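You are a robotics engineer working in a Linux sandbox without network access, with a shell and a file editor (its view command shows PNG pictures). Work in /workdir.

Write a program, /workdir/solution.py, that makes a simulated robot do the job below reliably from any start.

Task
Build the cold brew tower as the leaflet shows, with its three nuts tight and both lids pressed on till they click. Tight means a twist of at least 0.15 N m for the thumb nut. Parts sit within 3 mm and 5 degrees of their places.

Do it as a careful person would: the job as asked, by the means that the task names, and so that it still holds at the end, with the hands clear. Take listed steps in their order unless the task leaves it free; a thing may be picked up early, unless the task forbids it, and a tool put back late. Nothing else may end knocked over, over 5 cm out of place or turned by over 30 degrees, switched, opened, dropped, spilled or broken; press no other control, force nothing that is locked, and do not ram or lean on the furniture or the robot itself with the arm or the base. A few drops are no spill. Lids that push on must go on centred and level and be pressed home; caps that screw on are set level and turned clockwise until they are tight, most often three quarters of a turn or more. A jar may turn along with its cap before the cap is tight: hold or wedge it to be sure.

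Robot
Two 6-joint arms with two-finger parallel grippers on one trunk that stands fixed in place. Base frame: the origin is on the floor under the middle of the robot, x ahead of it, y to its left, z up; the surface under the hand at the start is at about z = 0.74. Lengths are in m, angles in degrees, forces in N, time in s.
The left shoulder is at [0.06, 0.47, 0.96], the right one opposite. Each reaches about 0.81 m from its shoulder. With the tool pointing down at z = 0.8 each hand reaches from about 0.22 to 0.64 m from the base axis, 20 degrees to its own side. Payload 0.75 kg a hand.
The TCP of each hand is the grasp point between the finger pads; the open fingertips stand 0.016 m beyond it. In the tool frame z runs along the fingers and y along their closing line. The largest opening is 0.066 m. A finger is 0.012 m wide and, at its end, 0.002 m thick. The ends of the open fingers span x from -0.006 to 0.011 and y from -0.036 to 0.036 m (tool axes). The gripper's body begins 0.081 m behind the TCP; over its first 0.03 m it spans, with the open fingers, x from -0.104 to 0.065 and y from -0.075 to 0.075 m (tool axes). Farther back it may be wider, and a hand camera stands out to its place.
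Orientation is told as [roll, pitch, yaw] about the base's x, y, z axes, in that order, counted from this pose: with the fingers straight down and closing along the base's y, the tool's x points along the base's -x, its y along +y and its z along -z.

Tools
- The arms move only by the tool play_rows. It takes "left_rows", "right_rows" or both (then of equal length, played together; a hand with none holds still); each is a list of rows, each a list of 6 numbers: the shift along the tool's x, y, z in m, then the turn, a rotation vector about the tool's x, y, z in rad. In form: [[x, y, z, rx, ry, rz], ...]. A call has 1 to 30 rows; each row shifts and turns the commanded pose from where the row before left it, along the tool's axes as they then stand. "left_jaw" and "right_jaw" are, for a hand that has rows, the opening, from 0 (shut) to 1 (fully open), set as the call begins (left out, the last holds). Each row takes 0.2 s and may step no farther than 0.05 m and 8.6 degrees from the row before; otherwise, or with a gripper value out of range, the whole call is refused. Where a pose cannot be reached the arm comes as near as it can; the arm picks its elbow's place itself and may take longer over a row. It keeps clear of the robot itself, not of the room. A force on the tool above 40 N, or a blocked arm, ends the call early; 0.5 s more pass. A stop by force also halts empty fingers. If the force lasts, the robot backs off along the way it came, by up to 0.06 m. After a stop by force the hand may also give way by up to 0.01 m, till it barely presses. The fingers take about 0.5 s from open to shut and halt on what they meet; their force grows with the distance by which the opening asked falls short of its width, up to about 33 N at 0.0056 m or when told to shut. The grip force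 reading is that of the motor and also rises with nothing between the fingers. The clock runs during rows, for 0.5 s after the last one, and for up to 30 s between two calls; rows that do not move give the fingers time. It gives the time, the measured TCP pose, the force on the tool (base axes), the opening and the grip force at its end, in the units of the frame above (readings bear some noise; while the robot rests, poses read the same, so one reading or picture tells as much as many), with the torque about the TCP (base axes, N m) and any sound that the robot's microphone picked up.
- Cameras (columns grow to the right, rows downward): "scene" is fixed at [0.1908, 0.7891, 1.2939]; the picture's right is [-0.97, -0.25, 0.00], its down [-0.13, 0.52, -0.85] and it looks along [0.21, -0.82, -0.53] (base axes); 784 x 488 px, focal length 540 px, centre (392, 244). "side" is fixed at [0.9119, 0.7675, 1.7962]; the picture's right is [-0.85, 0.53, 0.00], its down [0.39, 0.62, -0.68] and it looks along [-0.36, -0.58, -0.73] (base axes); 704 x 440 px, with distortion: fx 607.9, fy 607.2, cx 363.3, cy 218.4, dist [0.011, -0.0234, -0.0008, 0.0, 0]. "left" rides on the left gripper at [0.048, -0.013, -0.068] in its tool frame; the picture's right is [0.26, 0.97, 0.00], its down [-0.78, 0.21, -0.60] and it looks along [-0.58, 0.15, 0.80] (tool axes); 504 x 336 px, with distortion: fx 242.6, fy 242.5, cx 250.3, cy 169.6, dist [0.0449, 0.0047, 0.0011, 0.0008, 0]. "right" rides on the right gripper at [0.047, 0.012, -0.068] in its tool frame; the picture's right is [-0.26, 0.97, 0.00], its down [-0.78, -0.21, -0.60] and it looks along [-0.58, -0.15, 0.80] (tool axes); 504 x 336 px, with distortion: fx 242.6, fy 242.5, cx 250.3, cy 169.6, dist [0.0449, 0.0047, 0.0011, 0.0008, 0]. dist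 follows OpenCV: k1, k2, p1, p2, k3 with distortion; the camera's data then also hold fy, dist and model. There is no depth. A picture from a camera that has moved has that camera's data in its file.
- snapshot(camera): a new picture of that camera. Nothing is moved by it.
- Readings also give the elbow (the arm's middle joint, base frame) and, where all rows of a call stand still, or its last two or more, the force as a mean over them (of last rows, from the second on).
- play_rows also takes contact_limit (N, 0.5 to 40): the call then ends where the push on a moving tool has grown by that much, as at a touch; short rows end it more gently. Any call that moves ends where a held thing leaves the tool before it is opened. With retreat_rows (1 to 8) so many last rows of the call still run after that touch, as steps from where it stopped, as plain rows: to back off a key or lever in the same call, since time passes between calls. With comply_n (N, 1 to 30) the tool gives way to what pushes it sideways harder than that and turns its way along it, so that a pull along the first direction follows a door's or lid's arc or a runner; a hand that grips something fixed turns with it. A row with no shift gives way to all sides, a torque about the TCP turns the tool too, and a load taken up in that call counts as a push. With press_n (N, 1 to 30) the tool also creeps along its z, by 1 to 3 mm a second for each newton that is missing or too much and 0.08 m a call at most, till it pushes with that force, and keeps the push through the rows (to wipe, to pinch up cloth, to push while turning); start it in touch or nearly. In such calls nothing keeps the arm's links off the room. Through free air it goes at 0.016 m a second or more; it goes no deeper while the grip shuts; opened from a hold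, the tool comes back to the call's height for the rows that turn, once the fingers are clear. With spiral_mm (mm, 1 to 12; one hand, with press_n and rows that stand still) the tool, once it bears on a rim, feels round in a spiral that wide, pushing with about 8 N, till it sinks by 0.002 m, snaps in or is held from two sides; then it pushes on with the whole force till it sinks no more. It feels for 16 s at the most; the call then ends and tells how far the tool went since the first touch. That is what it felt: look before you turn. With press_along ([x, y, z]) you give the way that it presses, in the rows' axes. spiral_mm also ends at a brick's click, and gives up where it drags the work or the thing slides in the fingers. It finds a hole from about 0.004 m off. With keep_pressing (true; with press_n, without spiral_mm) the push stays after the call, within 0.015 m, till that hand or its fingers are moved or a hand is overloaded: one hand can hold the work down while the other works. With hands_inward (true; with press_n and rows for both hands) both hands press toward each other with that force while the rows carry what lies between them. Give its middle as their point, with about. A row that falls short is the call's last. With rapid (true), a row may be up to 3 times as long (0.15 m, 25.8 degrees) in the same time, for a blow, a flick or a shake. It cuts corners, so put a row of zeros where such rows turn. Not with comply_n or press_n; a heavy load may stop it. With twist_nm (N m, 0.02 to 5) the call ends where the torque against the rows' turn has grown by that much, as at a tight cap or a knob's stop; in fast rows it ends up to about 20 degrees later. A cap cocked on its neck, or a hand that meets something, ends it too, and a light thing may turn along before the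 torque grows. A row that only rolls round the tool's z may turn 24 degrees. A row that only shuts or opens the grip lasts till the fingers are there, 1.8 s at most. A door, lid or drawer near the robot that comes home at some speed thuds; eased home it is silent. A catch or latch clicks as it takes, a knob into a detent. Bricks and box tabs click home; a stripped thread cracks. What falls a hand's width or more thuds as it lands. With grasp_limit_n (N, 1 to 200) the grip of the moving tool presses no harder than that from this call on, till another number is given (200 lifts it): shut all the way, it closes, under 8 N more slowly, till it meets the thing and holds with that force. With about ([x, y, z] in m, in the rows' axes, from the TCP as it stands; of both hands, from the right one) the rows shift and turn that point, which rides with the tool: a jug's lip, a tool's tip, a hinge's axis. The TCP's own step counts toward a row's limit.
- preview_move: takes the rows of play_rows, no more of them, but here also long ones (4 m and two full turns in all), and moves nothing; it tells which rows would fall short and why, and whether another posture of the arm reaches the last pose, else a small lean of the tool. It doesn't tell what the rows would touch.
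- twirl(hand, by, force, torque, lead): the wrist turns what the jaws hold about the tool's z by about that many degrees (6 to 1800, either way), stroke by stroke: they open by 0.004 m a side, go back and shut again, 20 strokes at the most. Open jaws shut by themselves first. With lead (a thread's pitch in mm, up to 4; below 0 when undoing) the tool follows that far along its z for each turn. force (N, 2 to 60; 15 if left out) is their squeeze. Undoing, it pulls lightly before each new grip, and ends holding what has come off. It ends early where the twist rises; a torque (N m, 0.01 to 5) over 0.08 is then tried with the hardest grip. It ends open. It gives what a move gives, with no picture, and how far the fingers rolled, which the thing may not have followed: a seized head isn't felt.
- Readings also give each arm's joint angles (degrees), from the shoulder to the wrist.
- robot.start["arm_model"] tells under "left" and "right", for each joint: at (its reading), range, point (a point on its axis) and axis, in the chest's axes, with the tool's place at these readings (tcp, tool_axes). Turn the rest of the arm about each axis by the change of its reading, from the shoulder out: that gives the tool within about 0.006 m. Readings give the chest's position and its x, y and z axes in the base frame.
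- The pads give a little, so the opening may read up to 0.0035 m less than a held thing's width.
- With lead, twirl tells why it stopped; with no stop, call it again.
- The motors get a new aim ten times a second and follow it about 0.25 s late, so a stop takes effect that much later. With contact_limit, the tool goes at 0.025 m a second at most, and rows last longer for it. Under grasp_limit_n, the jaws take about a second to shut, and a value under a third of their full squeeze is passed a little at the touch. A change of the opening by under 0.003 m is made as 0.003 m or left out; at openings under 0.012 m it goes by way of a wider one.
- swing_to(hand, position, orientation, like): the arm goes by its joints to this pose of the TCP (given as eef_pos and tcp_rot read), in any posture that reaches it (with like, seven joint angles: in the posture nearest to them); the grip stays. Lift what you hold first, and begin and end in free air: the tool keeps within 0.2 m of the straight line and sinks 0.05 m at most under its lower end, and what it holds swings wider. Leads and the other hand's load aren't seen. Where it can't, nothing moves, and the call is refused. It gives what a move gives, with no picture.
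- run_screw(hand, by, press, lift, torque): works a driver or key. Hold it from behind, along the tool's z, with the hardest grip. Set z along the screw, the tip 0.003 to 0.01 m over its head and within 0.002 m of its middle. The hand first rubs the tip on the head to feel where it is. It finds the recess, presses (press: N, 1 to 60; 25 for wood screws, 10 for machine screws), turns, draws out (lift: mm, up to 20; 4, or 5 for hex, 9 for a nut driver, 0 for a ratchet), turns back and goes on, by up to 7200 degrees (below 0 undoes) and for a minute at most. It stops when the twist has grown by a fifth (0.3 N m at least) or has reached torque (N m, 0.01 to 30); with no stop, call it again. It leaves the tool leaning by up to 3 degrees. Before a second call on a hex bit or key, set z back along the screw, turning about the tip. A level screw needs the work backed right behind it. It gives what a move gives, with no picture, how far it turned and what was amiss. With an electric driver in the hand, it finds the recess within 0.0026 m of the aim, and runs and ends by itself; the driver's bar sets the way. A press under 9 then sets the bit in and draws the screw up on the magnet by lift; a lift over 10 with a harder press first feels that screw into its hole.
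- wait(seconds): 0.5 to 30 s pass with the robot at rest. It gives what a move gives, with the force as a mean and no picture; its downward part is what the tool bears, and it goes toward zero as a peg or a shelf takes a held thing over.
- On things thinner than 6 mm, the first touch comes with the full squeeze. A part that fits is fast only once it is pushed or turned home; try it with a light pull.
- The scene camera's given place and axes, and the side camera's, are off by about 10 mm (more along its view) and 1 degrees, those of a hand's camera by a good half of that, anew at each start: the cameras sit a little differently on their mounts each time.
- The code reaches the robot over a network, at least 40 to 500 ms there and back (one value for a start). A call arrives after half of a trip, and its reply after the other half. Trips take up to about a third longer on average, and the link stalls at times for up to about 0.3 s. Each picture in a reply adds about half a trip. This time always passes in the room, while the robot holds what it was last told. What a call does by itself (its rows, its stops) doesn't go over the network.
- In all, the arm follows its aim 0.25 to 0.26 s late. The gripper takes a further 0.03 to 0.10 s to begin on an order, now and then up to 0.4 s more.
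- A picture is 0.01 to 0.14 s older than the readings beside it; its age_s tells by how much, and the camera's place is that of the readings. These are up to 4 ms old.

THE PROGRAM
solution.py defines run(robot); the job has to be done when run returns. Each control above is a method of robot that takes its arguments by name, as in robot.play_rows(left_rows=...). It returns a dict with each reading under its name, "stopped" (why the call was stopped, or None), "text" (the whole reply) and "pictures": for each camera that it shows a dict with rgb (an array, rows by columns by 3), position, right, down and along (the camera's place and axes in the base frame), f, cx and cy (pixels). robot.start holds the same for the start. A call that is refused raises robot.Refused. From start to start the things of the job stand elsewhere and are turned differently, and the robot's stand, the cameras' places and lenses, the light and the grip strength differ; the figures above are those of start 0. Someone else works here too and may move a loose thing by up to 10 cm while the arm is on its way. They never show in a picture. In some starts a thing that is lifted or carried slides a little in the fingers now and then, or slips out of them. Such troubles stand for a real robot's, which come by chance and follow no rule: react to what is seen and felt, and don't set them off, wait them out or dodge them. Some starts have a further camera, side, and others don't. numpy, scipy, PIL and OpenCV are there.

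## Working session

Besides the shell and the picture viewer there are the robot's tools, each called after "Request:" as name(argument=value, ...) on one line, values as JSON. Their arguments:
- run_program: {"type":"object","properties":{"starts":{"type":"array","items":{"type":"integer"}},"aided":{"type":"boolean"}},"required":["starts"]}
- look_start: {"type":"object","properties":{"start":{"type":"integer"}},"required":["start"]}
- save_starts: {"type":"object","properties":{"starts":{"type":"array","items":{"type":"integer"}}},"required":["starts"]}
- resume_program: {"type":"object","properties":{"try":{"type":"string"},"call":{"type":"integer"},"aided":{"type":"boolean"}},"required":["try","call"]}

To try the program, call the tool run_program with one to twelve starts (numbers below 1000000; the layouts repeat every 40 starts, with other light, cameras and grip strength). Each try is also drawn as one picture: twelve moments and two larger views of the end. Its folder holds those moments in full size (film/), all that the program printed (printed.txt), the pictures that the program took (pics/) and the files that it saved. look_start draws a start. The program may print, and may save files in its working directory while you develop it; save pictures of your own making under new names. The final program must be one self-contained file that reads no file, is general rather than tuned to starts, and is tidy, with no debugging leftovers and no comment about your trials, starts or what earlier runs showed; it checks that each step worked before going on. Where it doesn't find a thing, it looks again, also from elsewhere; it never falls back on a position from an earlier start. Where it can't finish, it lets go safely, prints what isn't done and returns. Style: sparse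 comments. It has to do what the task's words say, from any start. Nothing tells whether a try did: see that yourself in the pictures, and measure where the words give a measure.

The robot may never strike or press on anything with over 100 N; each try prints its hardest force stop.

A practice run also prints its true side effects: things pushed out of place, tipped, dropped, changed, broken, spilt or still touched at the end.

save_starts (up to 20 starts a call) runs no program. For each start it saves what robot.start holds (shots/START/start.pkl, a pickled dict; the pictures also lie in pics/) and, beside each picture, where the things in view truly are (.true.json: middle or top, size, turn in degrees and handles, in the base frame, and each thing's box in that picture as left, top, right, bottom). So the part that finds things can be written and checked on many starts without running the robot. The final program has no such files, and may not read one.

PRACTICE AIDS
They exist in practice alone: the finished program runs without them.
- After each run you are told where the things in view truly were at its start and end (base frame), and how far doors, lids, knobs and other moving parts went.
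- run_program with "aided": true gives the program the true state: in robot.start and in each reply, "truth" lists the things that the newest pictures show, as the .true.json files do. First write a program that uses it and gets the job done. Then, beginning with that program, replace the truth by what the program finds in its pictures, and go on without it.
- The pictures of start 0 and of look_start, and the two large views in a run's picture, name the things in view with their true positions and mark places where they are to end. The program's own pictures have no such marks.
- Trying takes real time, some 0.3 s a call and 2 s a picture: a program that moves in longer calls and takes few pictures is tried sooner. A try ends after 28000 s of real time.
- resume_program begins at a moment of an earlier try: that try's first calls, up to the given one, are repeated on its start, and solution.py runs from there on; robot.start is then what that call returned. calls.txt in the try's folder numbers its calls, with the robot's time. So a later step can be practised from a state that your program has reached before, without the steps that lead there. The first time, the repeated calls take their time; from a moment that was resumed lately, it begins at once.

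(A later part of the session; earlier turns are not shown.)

```bash
cd /workdir; cat src/c_arm.py src/f_fit.py
```

```text
# ---------------------------------------------------------------- arms

SINGULAR = 7 * DEG
STIFFNESS = np.array([3.3, 3.3, 3.0, 1.95, 1.95, 1.0]) / DEG


def from_reading(position, angles):
    return frame(Rotation.from_euler("xyz", angles, degrees=True).as_matrix() @ DOWN, position)


def lag(hand, q):
    """How far gravity carries each joint past its order, and how far friction holds it back."""
    load = gravity_torque(hand, q)
    sag = load * [0, 0.143, 0.15, 1.3, 0.5, 0] + [0, 0.25, 0, 0, 0, 0]
    band = np.abs(load) * [0, 0.0925, 0, 0, 0, 0] + [0.24, 0.05, 0.48, 0.1, 0.15, 0.5]
    return sag * DEG, band * DEG


class Arm:
    """One arm, moved in terms of its true joint angles."""

    def __init__(self, robot, hand):
        self.robot, self.hand = robot, hand
        self.partner = self.load = self.grip = self.aimed = self.way_out = None
        self.offset, self.push, self.bias = np.zeros((3, 6))
        self.fingers, self.white = np.zeros(3), np.ones(3)
        self.in_step, self.ahead, self.snags = False, [], []
        self.heard = ""
        self.read(robot.start)
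        self.lens = robot.start["pictures"][hand]
        self.mount = self.nominal_mount = inverse(self.pose) @ camera_pose(self.lens)

    @property
    def q(self):
        return self.reading + self.offset

    @property
    def pose(self):
        return forward(self.hand, self.q)

    @property
    def twist(self):
        return -self.torque @ self.pose[:3, 2]

    def body(self, fine, width=None, load=True):
        *arm, hand = link_points(self.hand, round((self.width if width is None else width) / MM), fine)
        held = [carry(self.load.seat, self.load.shape.skin)] if load and self.load else []
        return [*arm, np.vstack([hand + self.fingers, *held])]

    def read(self, reply):
        q = np.radians(np.delete(reply[self.hand + "_joint angles"], 2)) * SENSE[self.hand]
        told, model = from_reading(reply[self.hand + "_eef_pos"], reply[self.hand + "_tcp_rot"]), forward(self.hand, q)
        miss = np.r_[told[:3, 3] - model[:3, 3], to_rotvec(told[:3, :3] @ model[:3, :3].T)]
        weight = np.repeat([10.0, 1.0], 3)
        j = jacobian(self.hand, q) * weight[:, None]
        self.reading = q + np.linalg.solve(j.T @ j + np.eye(6), j.T @ (miss * weight))
        self.width = reply[self.hand + "_grip_width"]
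        self.force, self.torque = (np.array(reply[f"{self.hand}_wrist_{kind}"]) for kind in ("force", "torque"))

    def take(self, reply, both=False):
        self.read(reply)
        self.partner.read(reply)
        self.heard += str(reply.get("heard") or "")
        amiss = reply.get("stopped") or next((key for key in reply if "out of reach" in key), None)
        for arm in (self, self.partner)[:1 + both] if amiss else ():
            arm.aimed = forward(arm.hand, arm.reading - lag(arm.hand, arm.q)[0])
            arm.in_step, arm.push = False, np.zeros(6)
        for arm in (self, self.partner):
            if arm.load and (arm.width < max(arm.grip.width - 7 * MM, 0.7 * MM) or arm is self and "left the tool" in str(amiss)):
                say('DROPPED', arm.load.name, arm.load.place * 1000, arm.width, amiss)  #D
                amiss = f"the {arm.load.name} has slipped from the fingers"
                arm.load.astray = True
                arm.unload(frame(None, [*arm.load.place[:2], TABLE]))
        if amiss:
            raise Halted(str(amiss))

    def unload(self, pose):
        self.load.holder, self.load.seat, self.load = None, pose, None

    def orders(self, path):
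        """Orders that bring the joints along a path in spite of sag and friction."""
        sag, band = lag(self.hand, path)
        at, orders = self.q, []
        for q, down, drag in zip(path, sag, band):
            moving = np.abs(q - at) > 0.045 * DEG
            self.push = np.where(moving, np.sign(q - at) * drag, self.push)
            at = np.where(moving, q, at)
            orders.append(at - self.offset - down + self.push + self.bias)
        return np.array(orders)

    def swing(self, q):
        order = self.orders(np.array([q]))[0]
        pose = forward(self.hand, order)
        angles = Rotation.from_matrix(pose[:3, :3] @ DOWN.T).as_euler("xyz", degrees=True)
        like = np.insert(np.degrees(order) * SENSE[self.hand], 2, 0)
        try:
            reply = self.robot.swing_to(hand=self.hand, position=pose[:3, 3].tolist(), orientation=angles.tolist(),
                                        like=like.tolist())
        except self.robot.Refused as refusal:
            raise NoWay(refusal)
        self.aimed, self.in_step = pose, True
        self.take(reply)

    def rows(self, orders):
        """Orders as rows, which the robot takes to four decimals."""
        rows = []
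        for goal in forward(self.hand, orders):
            distance, angle = apart(self.aimed, goal)
            for pose in blend(self.aimed, goal, 1 + int(max(distance / 0.048, angle / (8.4 * DEG)))):
                step = inverse(self.aimed) @ pose
                rows.append(np.r_[step[:3, 3], to_rotvec(step[:3, :3])].round(4))
                self.aimed = twisted(self.aimed, rows[-1])
        return np.array(rows)

    def send(self, orders, partners=None, rest=2, **options):
        """Plays orders, perhaps with the other arm's, and then rests for some rows."""
        rows = {arm.hand + "_rows": arm.rows(own) for arm, own in ((self, orders), (self.partner, partners)) if own is not None}
        count = max(map(len, rows.values())) + rest
        for part in np.array_split(np.arange(count), 1 + (count - 1) // 30):
            chunks = {key: np.pad(own, ((0, count), (0, 0)))[part].tolist() for key, own in rows.items()}
            self.take(self.robot.play_rows(**chunks, **options), len(rows) > 1)

    def follow(self, path, speed=0.18, **options):
        """Goes through a dense path of joint angles, easing in and out."""
        path = np.vstack([self.q, path])
        poses = forward(self.hand, path)
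        distance, angle = apart(poses[:-1], poses[1:])
        effort = np.maximum(np.maximum(distance, 0.27 * angle), 0.2 * np.abs(np.diff(path, axis=0)).max(1))
        rows = np.r_[0, np.cumsum(effort / (0.2 * speed) + 1e-9)]
        count = int(rows[-1] + (2.5 if speed > 0.05 else 1))
        pace = np.minimum(np.minimum(np.arange(count) + 1, count - np.arange(count)), 3 if speed > 0.05 else 1)
        marks = np.cumsum(pace) / pace.sum() * rows[-1]
        self.send(self.orders(np.column_stack([np.interp(marks, rows, angles) for angles in path.T])), **options)

    def go(self, goal, speed=0.18):
        """Straight in the joints; the stretch where the wrist is straight is left to swing_to."""
        self.bias = np.zeros(6)
        if not self.in_step:
            with contextlib.suppress(NoWay):
                self.swing(self.q)
        start = self.q
        if start[4] * goal[4] < 0 or min(abs(start[4]), abs(goal[4])) < SINGULAR:
            line = np.linspace(start, goal, 100)
            inside = np.flatnonzero(np.abs(line[:, 4]) < SINGULAR)
            if inside[0] > 10:
                self.follow(line[:inside[0]], speed)
            if inside[-1] > 85:
                return self.swing(goal)
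            self.swing(line[inside[-1]])
        self.follow(np.linspace(self.q, goal, 30), speed)

    def line(self, goal, speed=0.08, **options):
        """The tool goes straight to a pose."""
        distance, angle = apart(self.pose, goal)
        path = trace(self.hand, blend(self.pose, goal, 1 + int(max(distance / 0.005, angle / (2 * DEG)))), self.q)
        if path is None or leeway(path) < -2 * DEG:
            raise Trouble(f"out of the {self.hand} arm's reach")
        self.follow(path, speed, **options)

    def settle(self, goal, within, tries, points=(0, 0, 0)):
        """Small moves till some points that ride with the tool are where the goal has them."""
        q = joints(self.hand, goal, self.q)
        if q is None:
            raise Trouble(f"out of the {self.hand} arm's reach")
        for _ in range(tries):
            if norm((carry(self.pose, points) - carry(goal, points)) * [1, 1, 0.4]).max() < within:
                return
            self.push = np.zeros(6)
            self.send(self.orders(np.array([q])), rest=1)
            self.bias = np.clip(self.bias + 0.3 * (q - self.q), -0.4 * DEG, 0.4 * DEG)

    def bear(self, pose, point, force):
        """Gives each joint the lead with which a point of the tool, held up at this pose, pushes straight down."""
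        q = joints(self.hand, pose, self.q)
        lead = jacobian(self.hand, q, carry(pose, point))[:3].T @ (-force * UP) / STIFFNESS
        self.send(np.array([q - self.offset - lag(self.hand, q)[0] + lead]))

    def jaws(self, width, force=200.0):
        jaw = float(np.clip(width / FULLY_OPEN, 0, 1))
        self.take(self.robot.play_rows(**{self.hand + "_rows": [[0.0] * 6], self.hand + "_jaw": jaw},
                                       grasp_limit_n=force))

    def open_wide(self):
        if self.width < 0.06 and not self.load:
            self.jaws(FULLY_OPEN)

    def wait(self, seconds):
        self.take(self.robot.wait(seconds=seconds))

    def look(self):
        picture = self.robot.snapshot(camera=self.hand)["pictures"][self.hand]
        reading = joints(self.hand, camera_pose(picture) @ inverse(self.nominal_mount), self.reading)
        if reading is not None and np.abs(reading - self.reading).max() < 4 * DEG:
            self.reading = reading
        return View(self, picture)

    def glimpse(self, q):
        """The view that the camera would have at these joint angles."""
        view = View(self, self.lens)
        view.readings[self.hand] = q - self.offset
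        view.locate()
        return view


# ---------------------------------------------------------------- fitting shapes to pictures

def behind_rings(eye, points, rings, slack):
    """Which points the rings, grown by slack, hide from an eye; all in the rings' frame."""
    ray = (points - eye)[:, None]
    start = eye[:2] - rings[:, :2]
    inner, outer, low, high = (rings[:, 2:] + np.array([-1, 1, -1, 1]) * slack).T
    rise = np.where(np.abs(ray[..., 2]) < 1e-9, 1e-9, ray[..., 2])
    first, last = np.clip(np.sort([(low - eye[2]) / rise, (high - eye[2]) / rise], 0), 0, 1)
    flat = ray[..., :2]
    nearest = np.clip(-(flat * start).sum(-1) / ((flat * flat).sum(-1) + 1e-12), first, last)
    at_first, at_last, at_nearest = (norm(start + t[..., None] * flat) for t in (first, last, nearest))
    return ((last > first) & (at_nearest < outer) & ((np.maximum(at_first, at_last) > inner) | (rings[:, 2] == 0))).any(1)


def behind_hands(view, points):
    hidden = np.zeros(len(points), bool)
    for arm in (view.arm, view.arm.partner):
        back = inverse(view.tools[arm.hand] @ frame(None, arm.fingers))
        eye, ends = carry(back, view.eye), carry(back, points)
        for planes in hand_planes(arm.hand, round(view.widths[arm.hand] / MM))[:2 if arm is view.arm else None]:
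            outside = planes[:, :3] @ eye + planes[:, 3] - 0.7 * MM
            closing = (ends - eye) @ planes[:, :3].T
            t = -outside / np.where(np.abs(closing) < 1e-12, 1e-12, closing)
            hidden |= np.where(closing < 0, t, 0).max(1) < np.minimum(np.where(closing >= 0, t, 1).min(1), 1)
    return hidden


def in_sight(view, points, things, own=None):
    pixels = view.project(points)
    seen = ((pixels > 4) & (pixels < np.array(view.rgb.shape[1::-1]) - 5)).all(1) & ~behind_hands(view, points)
    for thing in things:
        if not thing.shape.glass and seen.any():
            back = inverse(thing.seen_in(view))
            seen[seen] = ~behind_rings(carry(back, view.eye), carry(back, points[seen]), thing.shape.opaque,
                                       -0.25 * MM if thing is own else 0.3 * MM)
    return seen


def outline(thing, view, things):
    """Points of a thing's edges that a view shows, and the edges' directions, in the thing's frame."""
    pose, points, along = thing.seen_in(view), [np.zeros((0, 3))], [np.zeros((0, 3))]
    eye = carry(inverse(pose), view.eye)
    for x, y, radius, z in thing.shape.rims:
        step = 4 * norm(eye - [x, y, z]) / view.focal[0]
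        angles = np.linspace(0, 2 * np.pi, int(np.clip(2 * np.pi * radius / step, 12, 120)), endpoint=False)
        out = np.column_stack([np.cos(angles), np.sin(angles), 0 * angles])
        points.append([x, y, z] + radius * out)
        along.append(np.cross(UP, out))
    for x, y, radius, low, high in thing.shape.walls:
        away = eye[:2] - [x, y]
        if norm(away) > 1.2 * radius:
            step = 4 * norm(eye - [x, y, (low + high) / 2]) ** 2 / norm(away) / view.focal[0]
            levels = spaced(low + MM, high - MM, min(step, max((high - low) / 8, MM)))[:, None] * UP
            for side in (-1, 1):
                points.append([x, y, 0] + radius * heading(bearing(away) + side * np.arccos(radius / norm(away))) + levels)
                along.append(0 * levels + UP)
    points, along = np.vstack(points), np.vstack(along)
    seen = in_sight(view, carry(pose, points), {thing, *things} - thing.covers, thing)
    return points[seen], along[seen]


def edge_points(thing, view, things):
    """For each edge point: its pixel, the edge's direction, a step across it, and the steps per twist of the thing."""
    points, along = outline(thing, view, things)
    pose = thing.seen_in(view)
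    nudges = [along] + [0 * points + axis for axis in np.eye(3)]
    pixels = view.project(carry(pose, points))
    tangent, *shifts = (view.project(carry(pose, points + 1e-5 * nudge)) - pixels for nudge in nudges)
    tangent = unit(tangent)
    normal = tangent[:, ::-1] * [1, -1]
    grain = np.maximum(0.14 / norm(carry(pose, points) - view.eye), 1)[:, None]
    slope = np.column_stack([(shift * normal).sum(1) for shift in shifts]) / 1e-5 / grain
    return pixels, tangent, grain * normal, np.hstack([slope, np.cross(points, slope)])


def edge_profiles(thing, view, things, reach):
    """For each edge point: the contrast across the edge, every half step, and the steps per twist of the thing."""
    pixels, tangent, across, slopes = edge_points(thing, view, things)
    if not len(pixels):
        return np.zeros((0, 4 * reach + 1)), slopes
    line = pixels[:, None] + across[:, None] * np.arange(-reach - 6, reach + 6.1, 0.5)[:, None]
    colours = sum(view.sample(view.tones, line + k * tangent[:, None], cv2.INTER_CUBIC) for k in (-1.3, 0, 1.3)) / 3
    change = (ndimage.gaussian_filter1d(colours, 1.1, axis=1, order=1) ** 2).sum(2)
    contrast = 2 * np.sqrt(ndimage.gaussian_filter1d(change, 2.2 if thing.shape.glass else 0.6, axis=1))
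    contrast = contrast / (contrast + 12)
    contrast = contrast - 0.7 * ndimage.gaussian_filter1d(contrast, 7, axis=1)
    if thing.name in YELLOW:
        logs = np.log(np.maximum(colours, 0) + 5) / GAMMA - np.log(view.arm.white)
        yellow = ndimage.maximum_filter1d(ndimage.gaussian_filter1d(logs[..., 1] - logs[..., 2], 1.1, axis=1), 11, axis=1)
        contrast = contrast * np.clip((yellow / YELLOW[thing.name] - 0.35) / 0.3, 0.1, 1)
    return contrast[:, 12:-12], slopes


def read_off(profiles, shifts):
    index = np.clip(np.rint(2 * shifts).astype(int) + profiles.shape[1] // 2, 0, profiles.shape[1] - 1)
    return profiles[np.arange(len(profiles)), index]


def best_step(profiles, slopes, used):
    """Searches steps of about unit size, ever more narrowly, for the one that puts most edges on contrast."""
    rng, size = np.random.default_rng(0), len(used)
    guesses = np.vstack([np.zeros(size), rng.normal(size=(1500, size))])
    stride = np.linalg.cholesky(np.linalg.inv(slopes.T @ slopes / len(slopes) + np.eye(size)))
    for blur in (1.6, 1.0, 0.6, 0.4):
        soft = ndimage.gaussian_filter1d(profiles, 2 * blur, axis=1)
        soft[:, [0, -1]] = soft.mean()
        scores = read_off(soft, guesses @ slopes.T).mean(1) - 0.0015 * norm(guesses + used) ** 2
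        best = guesses[np.argsort(-scores)[:30]]
        guesses = np.vstack([best, (best + rng.normal(size=(25, 30, size)) @ stride.T * blur * 0.6).reshape(-1, size)])
    return best[0]


def nearest_peaks(profiles):
    """Offset in pixels and height of the contrast's peak that best explains each edge point."""
    offsets = (np.arange(profiles.shape[1]) - profiles.shape[1] // 2) / 2
    before, here, after = profiles[:, :-2], profiles[:, 1:-1], profiles[:, 2:]
    heights = np.where((here > before) & (here >= after), np.maximum(here, 0), 0)
    pick = np.arange(len(here)), (heights * np.exp(-0.5 * (offsets[1:-1] / 1.3) ** 2)).argmax(1)
    bend = np.minimum(before[pick] + after[pick] - 2 * here[pick], -1e-6)
    return offsets[1:-1][pick[1]] + np.clip((before[pick] - after[pick]) / (4 * bend), -0.3, 0.3), heights[pick]


def remember(members):
    """A function that brings things and views back to where they are now."""
    states = [(member, dict(vars(member))) for member in members]
    return lambda: [vars(member).update(state) for member, state in states]


class Play:
    """How far things or views may be off together: twists in the axes of an anchor.

    spread holds their standard deviations, or is a matrix whose columns are such twists."""

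    def __init__(self, anchor, spread, members=None):
        self.anchor, self.members = anchor, [anchor] if members is None else members
        self.spread, self.used = np.diag(spread) if np.ndim(spread) == 1 else spread, np.zeros(6)

    def effect(self, part, view):
        """The twist of a part, as a view has it, for each unit of a step."""
        t = inverse(part.seen_in(view)) @ self.anchor.seen_in(view)
        sign = (part in self.members) - (view in self.members and part.holder is not view.arm)
        return sign * np.block([[t[:3, :3], skew(t[:3, 3]) @ t[:3, :3]], [np.zeros((3, 3)), t[:3, :3]]]) @ self.spread

    def move(self, step):
        seat, twist, self.used = self.anchor.seat, self.spread @ step, self.used + step
        for member in self.members:
            if isinstance(member, View):
                member.move(twisted(self.anchor.seen_in(member), twist) @ inverse(self.anchor.seen_in(member)))
            else:
                member.seat = twisted(seat, twist) @ inverse(seat) @ member.seat


def edges(plays, parts, views, things, reach):
    """Profiles of the parts' edge points, their slopes for the plays' steps, and the part and view of each."""
    profiles, slopes, owners = [], [], []
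    for (i, part), (k, view) in itertools.product(enumerate(parts), enumerate(views)):
        profile, slope = edge_profiles(part, view, things, reach)
        profiles.append(profile)
        slopes.append(np.hstack([slope @ play.effect(part, view) for play in plays]))
        owners.append(np.tile([i, k], (len(slope), 1)))
    return np.vstack(profiles), np.vstack(slopes), tuple(np.vstack(owners).T)


def advance(plays, step):
    for play, own in zip(plays, step.reshape(-1, 6)):
        play.move(own)


def seek(plays, parts, views, things, scales=(1.0, 0.35)):
    """Uses the plays to bring the parts' edges roughly onto the pictures' contrasts."""
    for scale in scales if views else ():
        slopes = edges(plays, parts, views, things, 1)[1]
        if len(slopes) >= 10:
            reach = int(np.clip(3 * scale * np.percentile(norm(slopes), 90), 3, 45))
            profiles, slopes, _ = edges(plays, parts, views, things, reach)
            advance(plays, scale * best_step(profiles, scale * slopes, scale * np.concatenate([play.used for play in plays])))


def refine(plays, parts, views, things, worth=1.0):
    """Brings edges onto the contrasts next to them; gives, by part and view, how many were found and how many sought."""
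    found, sought = np.zeros((2, len(parts), len(views)))
    for slack in (0.9, 0.6, 0.5):
        profiles, slopes, owners = edges(plays, parts, views, things, 3) if views else ([], [], [])
        if len(slopes) < 10:
            return found, sought
        offsets, heights = nearest_peaks(profiles)
        trust = np.broadcast_to(worth, len(parts))[owners[0]] * np.minimum(heights / 0.2, 1) ** 2
        used, step = np.concatenate([play.used for play in plays]), np.zeros(6 * len(plays))
        for _ in range(5):
            weights = trust / (1 + ((offsets - slopes @ step) / slack) ** 2) ** 2
            step = np.linalg.solve(slopes.T * weights @ slopes + np.eye(len(step)), slopes.T @ (weights * offsets) - used)
        advance(plays, step)
    np.add.at(found, owners, (heights > 0.09) & (np.abs(offsets - slopes @ step) < 0.9))
    np.add.at(sought, owners, 1)
    return found, sought


def fit(thing, views, things, spread):
    """Moves a thing, about as far as spread allows, onto its edges; gives the share of them found, and how many."""
    plays = [Play(thing, spread)]
    seek(plays, [thing], views, things)
    found, sought = refine(plays, [thing], views, things)
    return found.sum() / max(sought.sum(), 1), found.sum()
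```

```bash
cd /workdir; cat dev/l4.py; cat dev/ks.py; cat dev/kv.py; cat dev/lib.py; cat dev/lg.sh; ls dev
```

```text
from lib import *
b,views,spots,truth=ld(31,'stock733',118)
for t in b.things: t.shape=SHAPES[t.name]
f=find(['filter'],views,b.known(),[.40,-.36],[.53,-.22],fallen=True)[0]
old=b.loose('filter')[0]; old.seat=f.seat; old.astray=False
print(old.place,lean(old.pose)/DEG,old.outside[:,2].min(),carry(old.pose,.057*UP),b.built[0].place,[(t.name,(t.place*1000).round()) for t in b.things if norm(t.place-old.place)<.2 and t not in b.built])
tg=b.target(LEAFLET[8])
for arm in b.arms[1:]:
    g=grips_for(old)[-1]
    here=b.space(arm,[old],width=g.opening,other=False);there=b.space(arm,[old],width=g.width+.007,other=False)
    rests=b.rests_for(old)[0]
    for tilt in g.tilts:
        seat=seat_in(arm,g,tilt,PAD+3*MM*UP)
        put=best_way(there,tg,seat,b.rise_over(tg[:3,3]));take=best_way(here,old.pose,seat,.07)
        rest=max(best_way(there,r,seat,.07).mark for r in rests[:4])
        ways=[way_down(here,T,.07) for T in old.pose@frame(turn(2,np.radians(range(0,360,6))))@inverse(seat)]
        print(arm.hand,round(tilt/DEG),'put',round(put.mark,2),'rest',round(rest,2),'take',round(take.mark,2),round(lowest(arm,take.tool,g.opening),4),None if take.path is None else (np.degrees(take.path[-1]).round(),round(comfort(take.path),2),round(here.clearance(take.path[-1])*1000,1)))
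# ks.py RUN:START:CALL[:tag[:views]] ... [opts]  : shows the KEEP entries made at those calls
from kv import *
import functools
@functools.cache
def load(r,s):
    d=rd(r,s); L=open(d+'/say.txt').read().split('\n'); L=[l for l in L if l.startswith('[')]
    return anyb(d),pickle.load(open(d+'/keep.pkl','rb')),L
def at(r,s,call,tag=None):
    b,K,L=load(r,s); return [(b,e) for e in K if L[e[0]-1].startswith(f'[{call} ') and (not tag or e[1]==tag)]
if __name__=='__main__':
    opts=dict(x.split('=') for x in sys.argv[1:] if '=' in x); ims=[];labs=[]
    for x in sys.argv[1:]:
        if '=' in x: continue
        r,s,call,*rest=x.split(':'); tag=rest[0] if rest else None
        for b,e in at(r,s,call,tag)[:1 if tag else None]:
            V,T,O=entry(b,e)
            for k,v in enumerate(V):
                if len(rest)>1 and str(k) not in rest[1]: continue
                if 'full' in opts:
                    im=np.ascontiguousarray(gam(np.ascontiguousarray(v.rgb[...,::-1]),.7))
                    if 'bare' not in opts:
                        for t,col in zip(T,itertools.cycle([(0,255,0),(255,0,255)])):
                            for p in v.project(carry(t.seen_in(v),outline(t,v,T+O)[0])): cv2.circle(im,(int(p[0]*8),int(p[1]*8)),5,col,-1,cv2.LINE_AA,3)
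                    ims.append(np.ascontiguousarray(im[::-1,::-1]))
                else: ims.append(overlay(v,[] if 'bare' in opts else T,T[0],size=int(opts.get('size',300)),zoom=float(opts['zoom']) if 'zoom' in opts else None,others=T+O))
                labs.append(f'{s}:{call}.{k} {e[1]} {v.arm.hand[0]}')
    mont(ims,int(opts.get('cols',min(len(ims),3 if 'full' in opts else 4))),'/workdir/pics/m.png',labs)
# kv.py RUN [start] idx...   : shows KEEP entries with overlays
from lib import *
class KV(View):
    def __init__(s, b, hand, png, pose, tools, widths):
        arm = dict(zip(SHOULDER, b.arms))[hand]; p = arm.lens
        s.arm, s.rgb = arm, cv2.imdecode(png, 1)
        s.focal = np.array([p["f"], p.get("fy", p["f"])]); s.centre = np.array([p["cx"], p["cy"]]); s.bend = np.asarray(p.get("dist", np.zeros(5)), float)
        s.pose, s.eye, s.tools, s.widths = pose, pose[:3, 3], tools, widths; s.first = pose, tools
    def locate(s): s.pose, s.tools = s.first; s.eye = s.pose[:3, 3]
def rd(n, s=None): return glob.glob(f'/workdir/runs/{int(n):03d}_start{"*" if s is None else s}')[0]
def anyb(d):
    c = sorted(glob.glob(d + '/cp_*.pkl')) + glob.glob(d + '/last.pkl') + [f'/workdir/dev/b{d.split("start")[-1]}.pkl']
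    return pickle.load(open(c[0], 'rb'))
def entry(b, e):
    line, tag, vs, ts, os_ = e[:5]; arms = dict(zip(SHOULDER, b.arms))
    def mk(name, seat, holder, shape=None):
        t = Thing(name, seat, shape); t.holder = holder and arms[holder]; return t
    return [KV(b, *v) for v in vs], [mk(*t) for t in ts], [mk(*t) for t in os_]
if __name__ == '__main__':
    a = sys.argv[1].split(':'); d = rd(*a); b = anyb(d); K = pickle.load(open(d + '/keep.pkl', 'rb'))
    if len(sys.argv) == 2:
        print(' | '.join(f'{i} {e[1]} {e[3][0][0]} L{e[0]}' for i, e in enumerate(K))); sys.exit()
    opts = dict(x.split('=') for x in sys.argv[2:] if '=' in x); ims = []; labs = []
    for x in sys.argv[2:]:
        if '=' in x: continue
        i, *j = x.split('.'); V, T, O = entry(b, K[int(i)])
        for k, v in enumerate(V):
            if j and str(k) not in j[0]: continue
            ims.append(upright(v) if 'full' in opts else overlay(v, [] if 'bare' in opts else T, T[0], size=int(opts.get('size', 300)), zoom=float(opts['zoom']) if 'zoom' in opts else None, others=T + O))
            labs.append(f'{i}.{k} {K[int(i)][1]} {v.arm.hand[0]}')
    mont(ims, int(opts.get('cols', min(len(ims), 2 if 'full' in opts else 4))), '/workdir/pics/m.png', labs)
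import glob,sys,types,pickle,json,time
_m=sys.modules.setdefault('sol',types.ModuleType('sol'))
for _f in sorted(glob.glob('/workdir/src/*.py'))+['/workdir/dev/harness.py']: exec(compile(open(_f).read(),_f,'exec'),_m.__dict__)
globals().update({k:v for k,v in _m.__dict__.items() if not k.startswith('__')})
sol=_m;_m._register()
sys.path.insert(0,'/workdir/dev')
from mont import mont,gam
def rundir(n): return glob.glob(f'/workdir/runs/{int(n):03d}_*')[0]
def ld(n,name): return pickle.load(open(f'{rundir(n)}/{name}.pkl','rb'))
def upright(v,g=.7): return gam(np.ascontiguousarray(v.rgb[::-1,::-1,::-1]),g)
def ld(n,name,s=None): return pickle.load(open(glob.glob(f'/workdir/runs/{int(n):03d}_start{"*" if s is None else s}')[0]+f'/{name}.pkl','rb'))
def overlay(v,things,around=None,size=320,zoom=None,others=None,g=1):
    c=around if around is not None else things[0];T=c.seen_in(v);px=v.project(carry(T,c.shape.skin));px=np.clip(px,0,[503,335]);lo,hi=px.min(0),px.max(0)
    S=max(hi-lo)*1.15+10 if zoom is None else zoom;k=size/S;o=(lo+hi)/2-S/2
    im=cv2.warpAffine(np.clip(v.tones,0,255).astype(np.uint8)[...,::-1],np.array([[k,0,-o[0]*k],[0,k,-o[1]*k]]),(size,size),flags=cv2.INTER_CUBIC)
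    for t,col in zip(things,itertools.cycle([(0,255,0),(255,0,255),(0,255,255)])):
        P,_=outline(t,v,others or things)
        for p in (v.project(carry(t.seen_in(v),P))-o)*k: cv2.circle(im,(int(p[0]*8),int(p[1]*8)),6,col,-1,cv2.LINE_AA,3)
    return np.ascontiguousarray(im[::-1,::-1])
#!/bin/sh
# lg.sh RUN START from to [width]
sed 's/np.float64//g; s/array//g' /workdir/runs/0$1_start$2/say.txt | awk -v a=$3 -v b=$4 '/^\[/{n=substr($1,2)+0} {if (n>=a && n<=b) print}' | sed -E 's/^\[([0-9]+) [0-9]+ [0-9]+\]/\1/; s/  +/ /g' | cut -c1-${5:-150}
a1.py
a2.py
a3.py
a4.py
a5.py
a6.py
a7.py
b1.pkl
b11.pkl
b14.pkl
b17.pkl
b20.pkl
b26.pkl
b3.pkl
b31.pkl
b5.pkl
b7.pkl
base.py
c1.pkl
c1.py
c2.py
c3.py
c4.py
c5.py
cal0.py
chk1.py
co.py
co2.py
co3.py
d0.py
d1.py
d2.py
d3.py
d4.py
design.py
drop.py
dry.py
e.py
e1.py
e2.py
ed.py
ed1.py
ed10.py
ed11.py
ed12.py
ed13.py
ed2.py
ed3.py
ed4.py
ed5.py
ed6.py
ed7.py
ed8.py
ed9.py
ex2.py
ex3.py
ex4.py
fake0.py
fake1.py
fake2.py
fake3.py
fr1.py
fr2.py
full.py
fx.py
fy.py
g1.py
g2.py
g3.py
g4.sh
ga.pkl
ga.py
gb.py
gf.py
h1.py
h2.py
h3.py
h4.py
h5.py
h6.py
harness.py
hz.py
kin.py
ks.py
kv.py
l0.py
l1.py
l2.py
l3.py
l4.py
l5.py
l6.py
lg.sh
lib.py
m1.py
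mem.sh
mk.sh
mont.py
mt.py
n1.py
noscrew.py
p1.py
p2.py
pl.py
plot.py
pre.py
prep.py
q.py
r1.py
r2.py
rg.py
rt.py
s1.py
s2.py
s3.py
s4.py
seq.py
sfm0.py
sfm1.py
sfm2.py
sfm2_005_start0.pkl
sfm3.py
sfm3_005_start0.pkl
sfm4.py
sfm4_005_start0.pkl
sfm5.py
sh.py
sl.py
slips.py
t.py
t_cal.py
tm.py
tq.py
tr.py
tw.py
v1.py
v2.py
v3.py
v4.py
v5.py
v6.py
v7.py
w1.py
wq.py
wr.py
wv.py
x1.py
x2.py
x3.py
x4.py
x5.py
x6.py
y1.py
y2.py
y3.py
y4.py
yw.py
```

```bash
cd /workdir/dev; OMP_NUM_THREADS=1 python3 l4.py 2>&1 | tail -15; cat ../src/g_find.py | sed -n 1,175p
```

```text
[0 0 7] guesses [(np.float64(0.92), 'filter', [465.0, -304.0, 757.0], 102, -86), (np.float64(0.53), 'filter', [467.0, -298.0, 754.0], 102, 83), (np.float64(0.46), 'filter', [459.0, -289.0, 773.0], 0, 0), (np.float64(0.43), 'filter', [464.0, -312.0, 760.0], 98, 74)]
[ 0.46 -0.27  0.76] 102.13811946962441 0.7444584705980153 [ 0.47 -0.33  0.75] [ 0.36 -0.07  0.74] [('filter', array([ 463., -274.,  764.])), ('pale lid', array([ 394., -442.,  745.])), ('needle', array([ 491., -463.,  744.]))]
right 45 put 1.11 rest 1.32 take -1.69 0.7172 (array([ -5.,  48., 100.,  64.,  67.,  35.]), np.float64(3.0), np.float64(-16.8))
right 55 put 1.2 rest 1.31 take 0.27 0.7377 (array([ -3.,  39., 114.,  77.,  50.,  16.]), np.float64(3.52), np.float64(3.7))
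right 65 put 1.21 rest 1.35 take 0.6 0.7423 (array([  1.,  34., 116.,  73.,  39.,  23.]), np.float64(2.62), np.float64(8.3))
right 75 put 1.15 rest 1.35 take 1.04 0.7426 (array([  6.,  31., 118.,  64.,  29.,  35.]), np.float64(1.76), np.float32(8.6))
right 85 put 0.68 rest 0.88 take 1.09 0.7434 (array([ 12.,  29., 117.,  41.,  22.,  62.]), np.float64(1.21), np.float64(9.4))
right 95 put 0.13 rest -0.85 take 1.29 0.748 (array([ 15.,  34., 102.,  10.,  44.,  94.]), np.float64(2.99), np.float64(14.0))
right 105 put -9.0 rest -9.0 take 1.3 0.7483 (array([ 20.,  35.,  99.,  -4.,  47., 109.]), np.float64(3.26), np.float64(14.3))
right 115 put -9.0 rest -9.0 take 1.28 0.7473 (array([ 25.,  37.,  96., -15.,  53., 120.]), np.float64(3.73), np.float64(13.3))
right 125 put -9.0 rest -9.0 take 1.26 0.7465 (array([ 29.,  40.,  92., -24.,  60., 129.]), np.float64(3.3), np.float64(12.5))
right 135 put -9.0 rest -9.0 take 1.25 0.7458 (array([ 32.,  44.,  88., -31.,  68., 135.]), np.float64(2.69), np.float64(11.8))


# ---------------------------------------------------------------- finding parts

# Rims to look for, as radius and height above the table; a painted circle on the part; and its hue. Lengths in mm.
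MARKS = {"base": ([(75, 20)], (42, 20), (0.14, -0.48)),
         "shelf": ([(67.9, 23), (16.9, 23)], (35, 8), (0.14, -0.48)),
         "sleeve": ([(8.8, 100), (4.7, 100)], (7, 95), (0.24, -0.36)),
         "nut": ([(12.3, 17), (10.3, 20)], (7, 17.1), (0.22, -0.82)),
         "coaster": ([(29.2, 17), (26.4, 17)], (15, 10), (0.23, -0.3)),
         "brown lid": ([(25.8, 20), (7.8, 20)], (17, 16), (0.35, -0.4)),
         "pale lid": ([(29.8, 20), (3.2, 20)], (17, 16), (0.07, -0.33)),
         "needle": ([(8, 92), (11, 29)], (4, 89), (0.78, 0)),
         "filter": ([(18.5, 7), (6.3, 63)], (12, 4), (-0.03, 0.05)),
         "beaker": ([(24.2, 63), (25.1, 43), (25.1, 33), (25.1, 23)], (25, 30), (-0.1, -0.04)),
         "cup": ([(22.4, 67), (22.9, 57), (22.5, 23)], (23, 53), (0.13, -0.2)),
         "tank": ([(28, 76), (29, 57), (29, 52), (28, 20)], (29, 56), (-0.22, 0.12))}
ON_TABLE = np.array([3 * MM, 3 * MM, 2.5 * MM, 0, 0, 0])
ASKEW = np.array([MM, MM, 3 * MM, 5 * DEG, 5 * DEG, 0])
CELL = 1.5 * MM


def circle(radius, count):
    return np.array([radius * heading(k * 2 * np.pi / count) for k in range(count)])


def white_of(views):
    pixels = np.vstack([view.rgb[::4, ::4].reshape(-1, 3) for view in views]).astype(float)
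    return np.median(pixels[pixels.sum(1) >= np.percentile(pixels.sum(1), 88)], 0)


def colours_at(points, views, things, own=None):
    """Per view and point: brightness and hue (red and blue against green), all as logarithms; nan where hidden."""
    logs = np.array([np.log((view.sample(view.rgb, view.project(points)) + 1.0) / view.arm.white) for view in views])
    logs[~np.array([in_sight(view, points, things, own) for view in views])] = np.nan
    return np.dstack([logs[..., 1], logs[..., ::2] - logs[..., 1:2]])


def unexplained(view, things):
    """The part of a picture that shows neither a hand nor a known thing."""
    pixels = np.dstack(np.meshgrid(*(np.arange(2, size, 4) for size in view.rgb.shape[1::-1])))
    rays = np.pad(view.straightened(pixels), ((0, 0), (0, 1)), constant_values=1)
    mask = np.uint8(~behind_hands(view, carry(view.pose, 0.3 * rays))).reshape(pixels.shape[:2])
    for thing in things:
        for x, y, _, radius, low, high in thing.shape.rings:
            corners = view.project(carry(thing.seen_in(view), np.vstack([circle(radius, 12) + [x, y, z] for z in (low, high)])))
            if np.ptp(corners, axis=0).max() < 400:
                cv2.fillConvexPoly(mask, cv2.convexHull(np.int32(corners / 4)), 0)
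    return cv2.resize(cv2.erode(mask, np.ones((3, 3)), borderValue=0), view.rgb.shape[1::-1]).astype(np.float32)


def level_edges(masks, grid):
    """The edges that the views agree on in a level plane, as complex numbers with twice their direction."""
    total, weights = 0, 3
    for view, mask in masks.items():
        pixels, rays = view.project(grid), view.eye - grid
        weight = view.sample(mask, pixels) * (np.maximum(rays[..., 2], 0) / norm(rays) ** 2) ** 2
        image = view.sample(view.tones, pixels)
        edge = ((cv2.Sobel(image, -1, 1, 0, scale=1 / 8) + 1j * cv2.Sobel(image, -1, 0, 1, scale=1 / 8)) ** 2).sum(2)
        contrast = np.sqrt(np.abs(edge)) + 1e-6
        total, weights = total + weight * edge / (contrast * (contrast + 8)), weights + weight
    return total / weights


def roundness(edges, radius, width):
    steps = np.arange(-int(radius / CELL) - 4, int(radius / CELL) + 5)
    offset = np.add.outer(1j * steps, steps) * CELL
    weight = np.exp(-0.5 * ((np.abs(offset) - radius) / width) ** 2)
    kernel = weight * np.exp(2j * np.angle(offset)) / weight.sum()
    return cv2.filter2D(edges.real, -1, kernel.real) + cv2.filter2D(edges.imag, -1, kernel.imag)


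def nearest_views(thing, views, count=6):
    outside = carry(thing.pose, thing.shape.skin[::3])
    worth = [in_sight(view, outside, []).mean() / norm(view.eye - thing.place) for view in views]
    return [views[i] for i in np.argsort(worth)[::-1][:count] if worth[i] > 0]


def turn_onto_posts(thing, views):
    """Turns the base or a shelf so that its rods or small holes lie where its face is most unlike itself."""
    face = (thing.shape.rings[thing.shape.rings[:, 3] > 0.05, 5].max() + 0.3 * MM) * UP
    colours = colours_at(carry(thing.seat, circle(0.055, 180) + face), views, [])
    unlike = np.minimum(norm(colours - np.nanmedian(colours.reshape(-1, 3), 0)), 0.6).reshape(-1, 60)
    profile = ndimage.gaussian_filter1d(np.nansum(unlike, 0) / (np.isfinite(unlike).sum(0) + 1), 1, mode="wrap")
    thing.seat = thing.seat @ frame(turn(2, 2 * DEG * profile.argmax()))


def likeness(thing, views, things, spread=ON_TABLE):
    """Fits a thing to the views; tells how well its edges and hue agree with them: about 1 if they do."""
    views = nearest_views(thing, views)
    if not views:
        return 0.0
    share, count = fit(thing, views, things, spread)
    _, (radius, z), hue = MARKS[thing.name]
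    probes, skin = circle(radius * MM, 16) + z * MM * UP, thing.shape.skin
    if thing.fallen:
        probes = np.vstack([probes, skin[np.abs(skin[:, 2] - z * MM) < 0.013]])
    colours = colours_at(carry(thing.pose, probes), views, [thing, *things], thing)
    if np.isnan(colours).all() or count < 25:
        return 0.0
    seen = np.nanmedian(colours.reshape(-1, 3), 0)[1:]
    hue = np.multiply(hue, np.clip(seen @ hue / np.dot(hue, hue), 1, 4 if thing.name in ("cup", "tank") else 1))
    off = norm(seen - hue) / (0.15 + 0.2 * norm(hue))
    if thing.name == "beaker" or thing.name == "filter" and thing.fallen:
        off = min(off, 0.8)  # these take on the colours round them
    return share / (0.42 if thing.shape.glass else 0.72) / (1 + off**2 / 2)


def overlap(one, two):
    """The share of the least distance between two parts on the table by which these are nearer."""
    return 1 - norm((one.middle - two.middle)[:2]) / (one.shape.radius + two.shape.radius - 6 * MM)


def peaks_of(score, count, size):
    peaks = np.argwhere(score == ndimage.maximum_filter(score, size))
    return map(tuple, peaks[np.argsort(-score[tuple(peaks.T)])][:count])


def standing_seats(name, edges_at, grid, count):
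    width = (1.6 if SHAPES[name].glass else 1.05) * MM
    score = sum(roundness(edges_at(z), radius * MM, width) for radius, z in MARKS[name][0])
    return [frame(None, grid[peak] + {"base": 0, "shelf": 15}.get(name, 3) * MM * UP) for peak in peaks_of(score, count, 15)]


def fallen_seats(name, edges_at, grid, count):
    """Where edges run across a fallen part's axis at both its ends, and along it at both its sides."""
    shape, grid, pad = SHAPES[name], grid[::2, ::2], 45
    arcs = np.radians([140, 160, 180, 200, 220] + [-30, 0, 30] * shape.glass)
    rims = sorted((z * UP + radius * heading(angle) for _, _, radius, z in shape.rims for angle in arcs), key=lambda p: p[2])
    groups = [(1, half) for half in np.array_split(rims, 2)] + [
        (-1, [[0, side * radius, z] for _, _, radius, low, high in shape.walls for z in spaced(low, high, 0.006)]) for side in (-1, 1)]
    padded = functools.cache(lambda z: np.pad(ndimage.gaussian_filter(edges_at(z), 0.8).astype(np.complex64), pad))

    def support(sign, points, angle):
        points = carry(lying(name, angle), points)
        cells, levels = pad + np.rint(points[:, :2] / CELL).astype(int), 3 + 3 * np.rint(points[:, 2] / 3 / MM)
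        total = sum(padded(z)[row::2, column::2][:len(grid), :grid.shape[1]] for (column, row), z in zip(cells, levels))
        return np.clip(0.015 + sign * (total * np.exp(-2j * angle)).real / len(points), 0, 0.25)

    angles = np.radians(range(0, 360, 6))
    scores = np.array([np.prod([support(*group, angle) for group in groups], 0) for angle in angles])
    return [shifted(lying(name, angles[peak[0]]), grid[peak[1:]] + 3 * MM * UP) for peak in peaks_of(scores, count, (25, 9, 9))]


def find(names, views, known, low, high, level=TABLE + 3 * MM, askew=False, fallen=False):
    """Those of the named parts that the views show between two corners at a level, besides the known ones."""
    grid = np.dstack(np.meshgrid(*(np.arange(a, b, CELL) for a, b in zip(low, high)), [level - 3 * MM]))
    found = []
    for glass in (False, True):
        wanted = [name for name in names if SHAPES[name].glass == glass]
        masks = {view: unexplained(view, known + found) for view in views if wanted}
        edges_at = functools.cache(lambda z: level_edges(masks, grid + z * MM * UP))
        guesses = []
        for name in dict.fromkeys(wanted):
            count = wanted.count(name) + (6 if glass else 4)
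            seats = standing_seats(name, edges_at, grid, count)
            if fallen and name == "nut":
                seats += [seat @ frame(DOWN, SHAPES[name].height * UP) for seat in seats]
            if fallen and name in FALLEN:
                seats += fallen_seats(name, edges_at, grid, 3 * count)
            for seat in seats:
                thing = Thing(name, seat)
                if name in ("base", "shelf") and nearest_views(thing, views):
                    turn_onto_posts(thing, nearest_views(thing, views))
                spread = ON_TABLE + [0, 0, 0, 0, 0, 3 * DEG * (name in ("base", "shelf"))]
                odd = askew or thing.fallen
                if odd:
                    likeness(thing, views, known + found, spread + ASKEW)
                guesses.append((likeness(thing, views, known + found, spread + odd * ASKEW / 3) - 0.15 * odd, thing))
        say('guesses', [(round(s, 2), t.name, (t.middle * 1000).round().tolist(), round(np.degrees(lean(t.pose))), round(np.degrees(bearing(t.pose[:, 2])))) for s, t in sorted(guesses, key=lambda guess: -guess[0])[:4]]) if fallen and guesses else 0  #D
        for score, thing in sorted(guesses, key=lambda guess: -guess[0]):
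            if score > 0.55 and thing.name in wanted and all(overlap(thing, other) < 0.8 * askew for other in known + found):
                wanted.remove(thing.name)
                found.append(thing)
    return found
```

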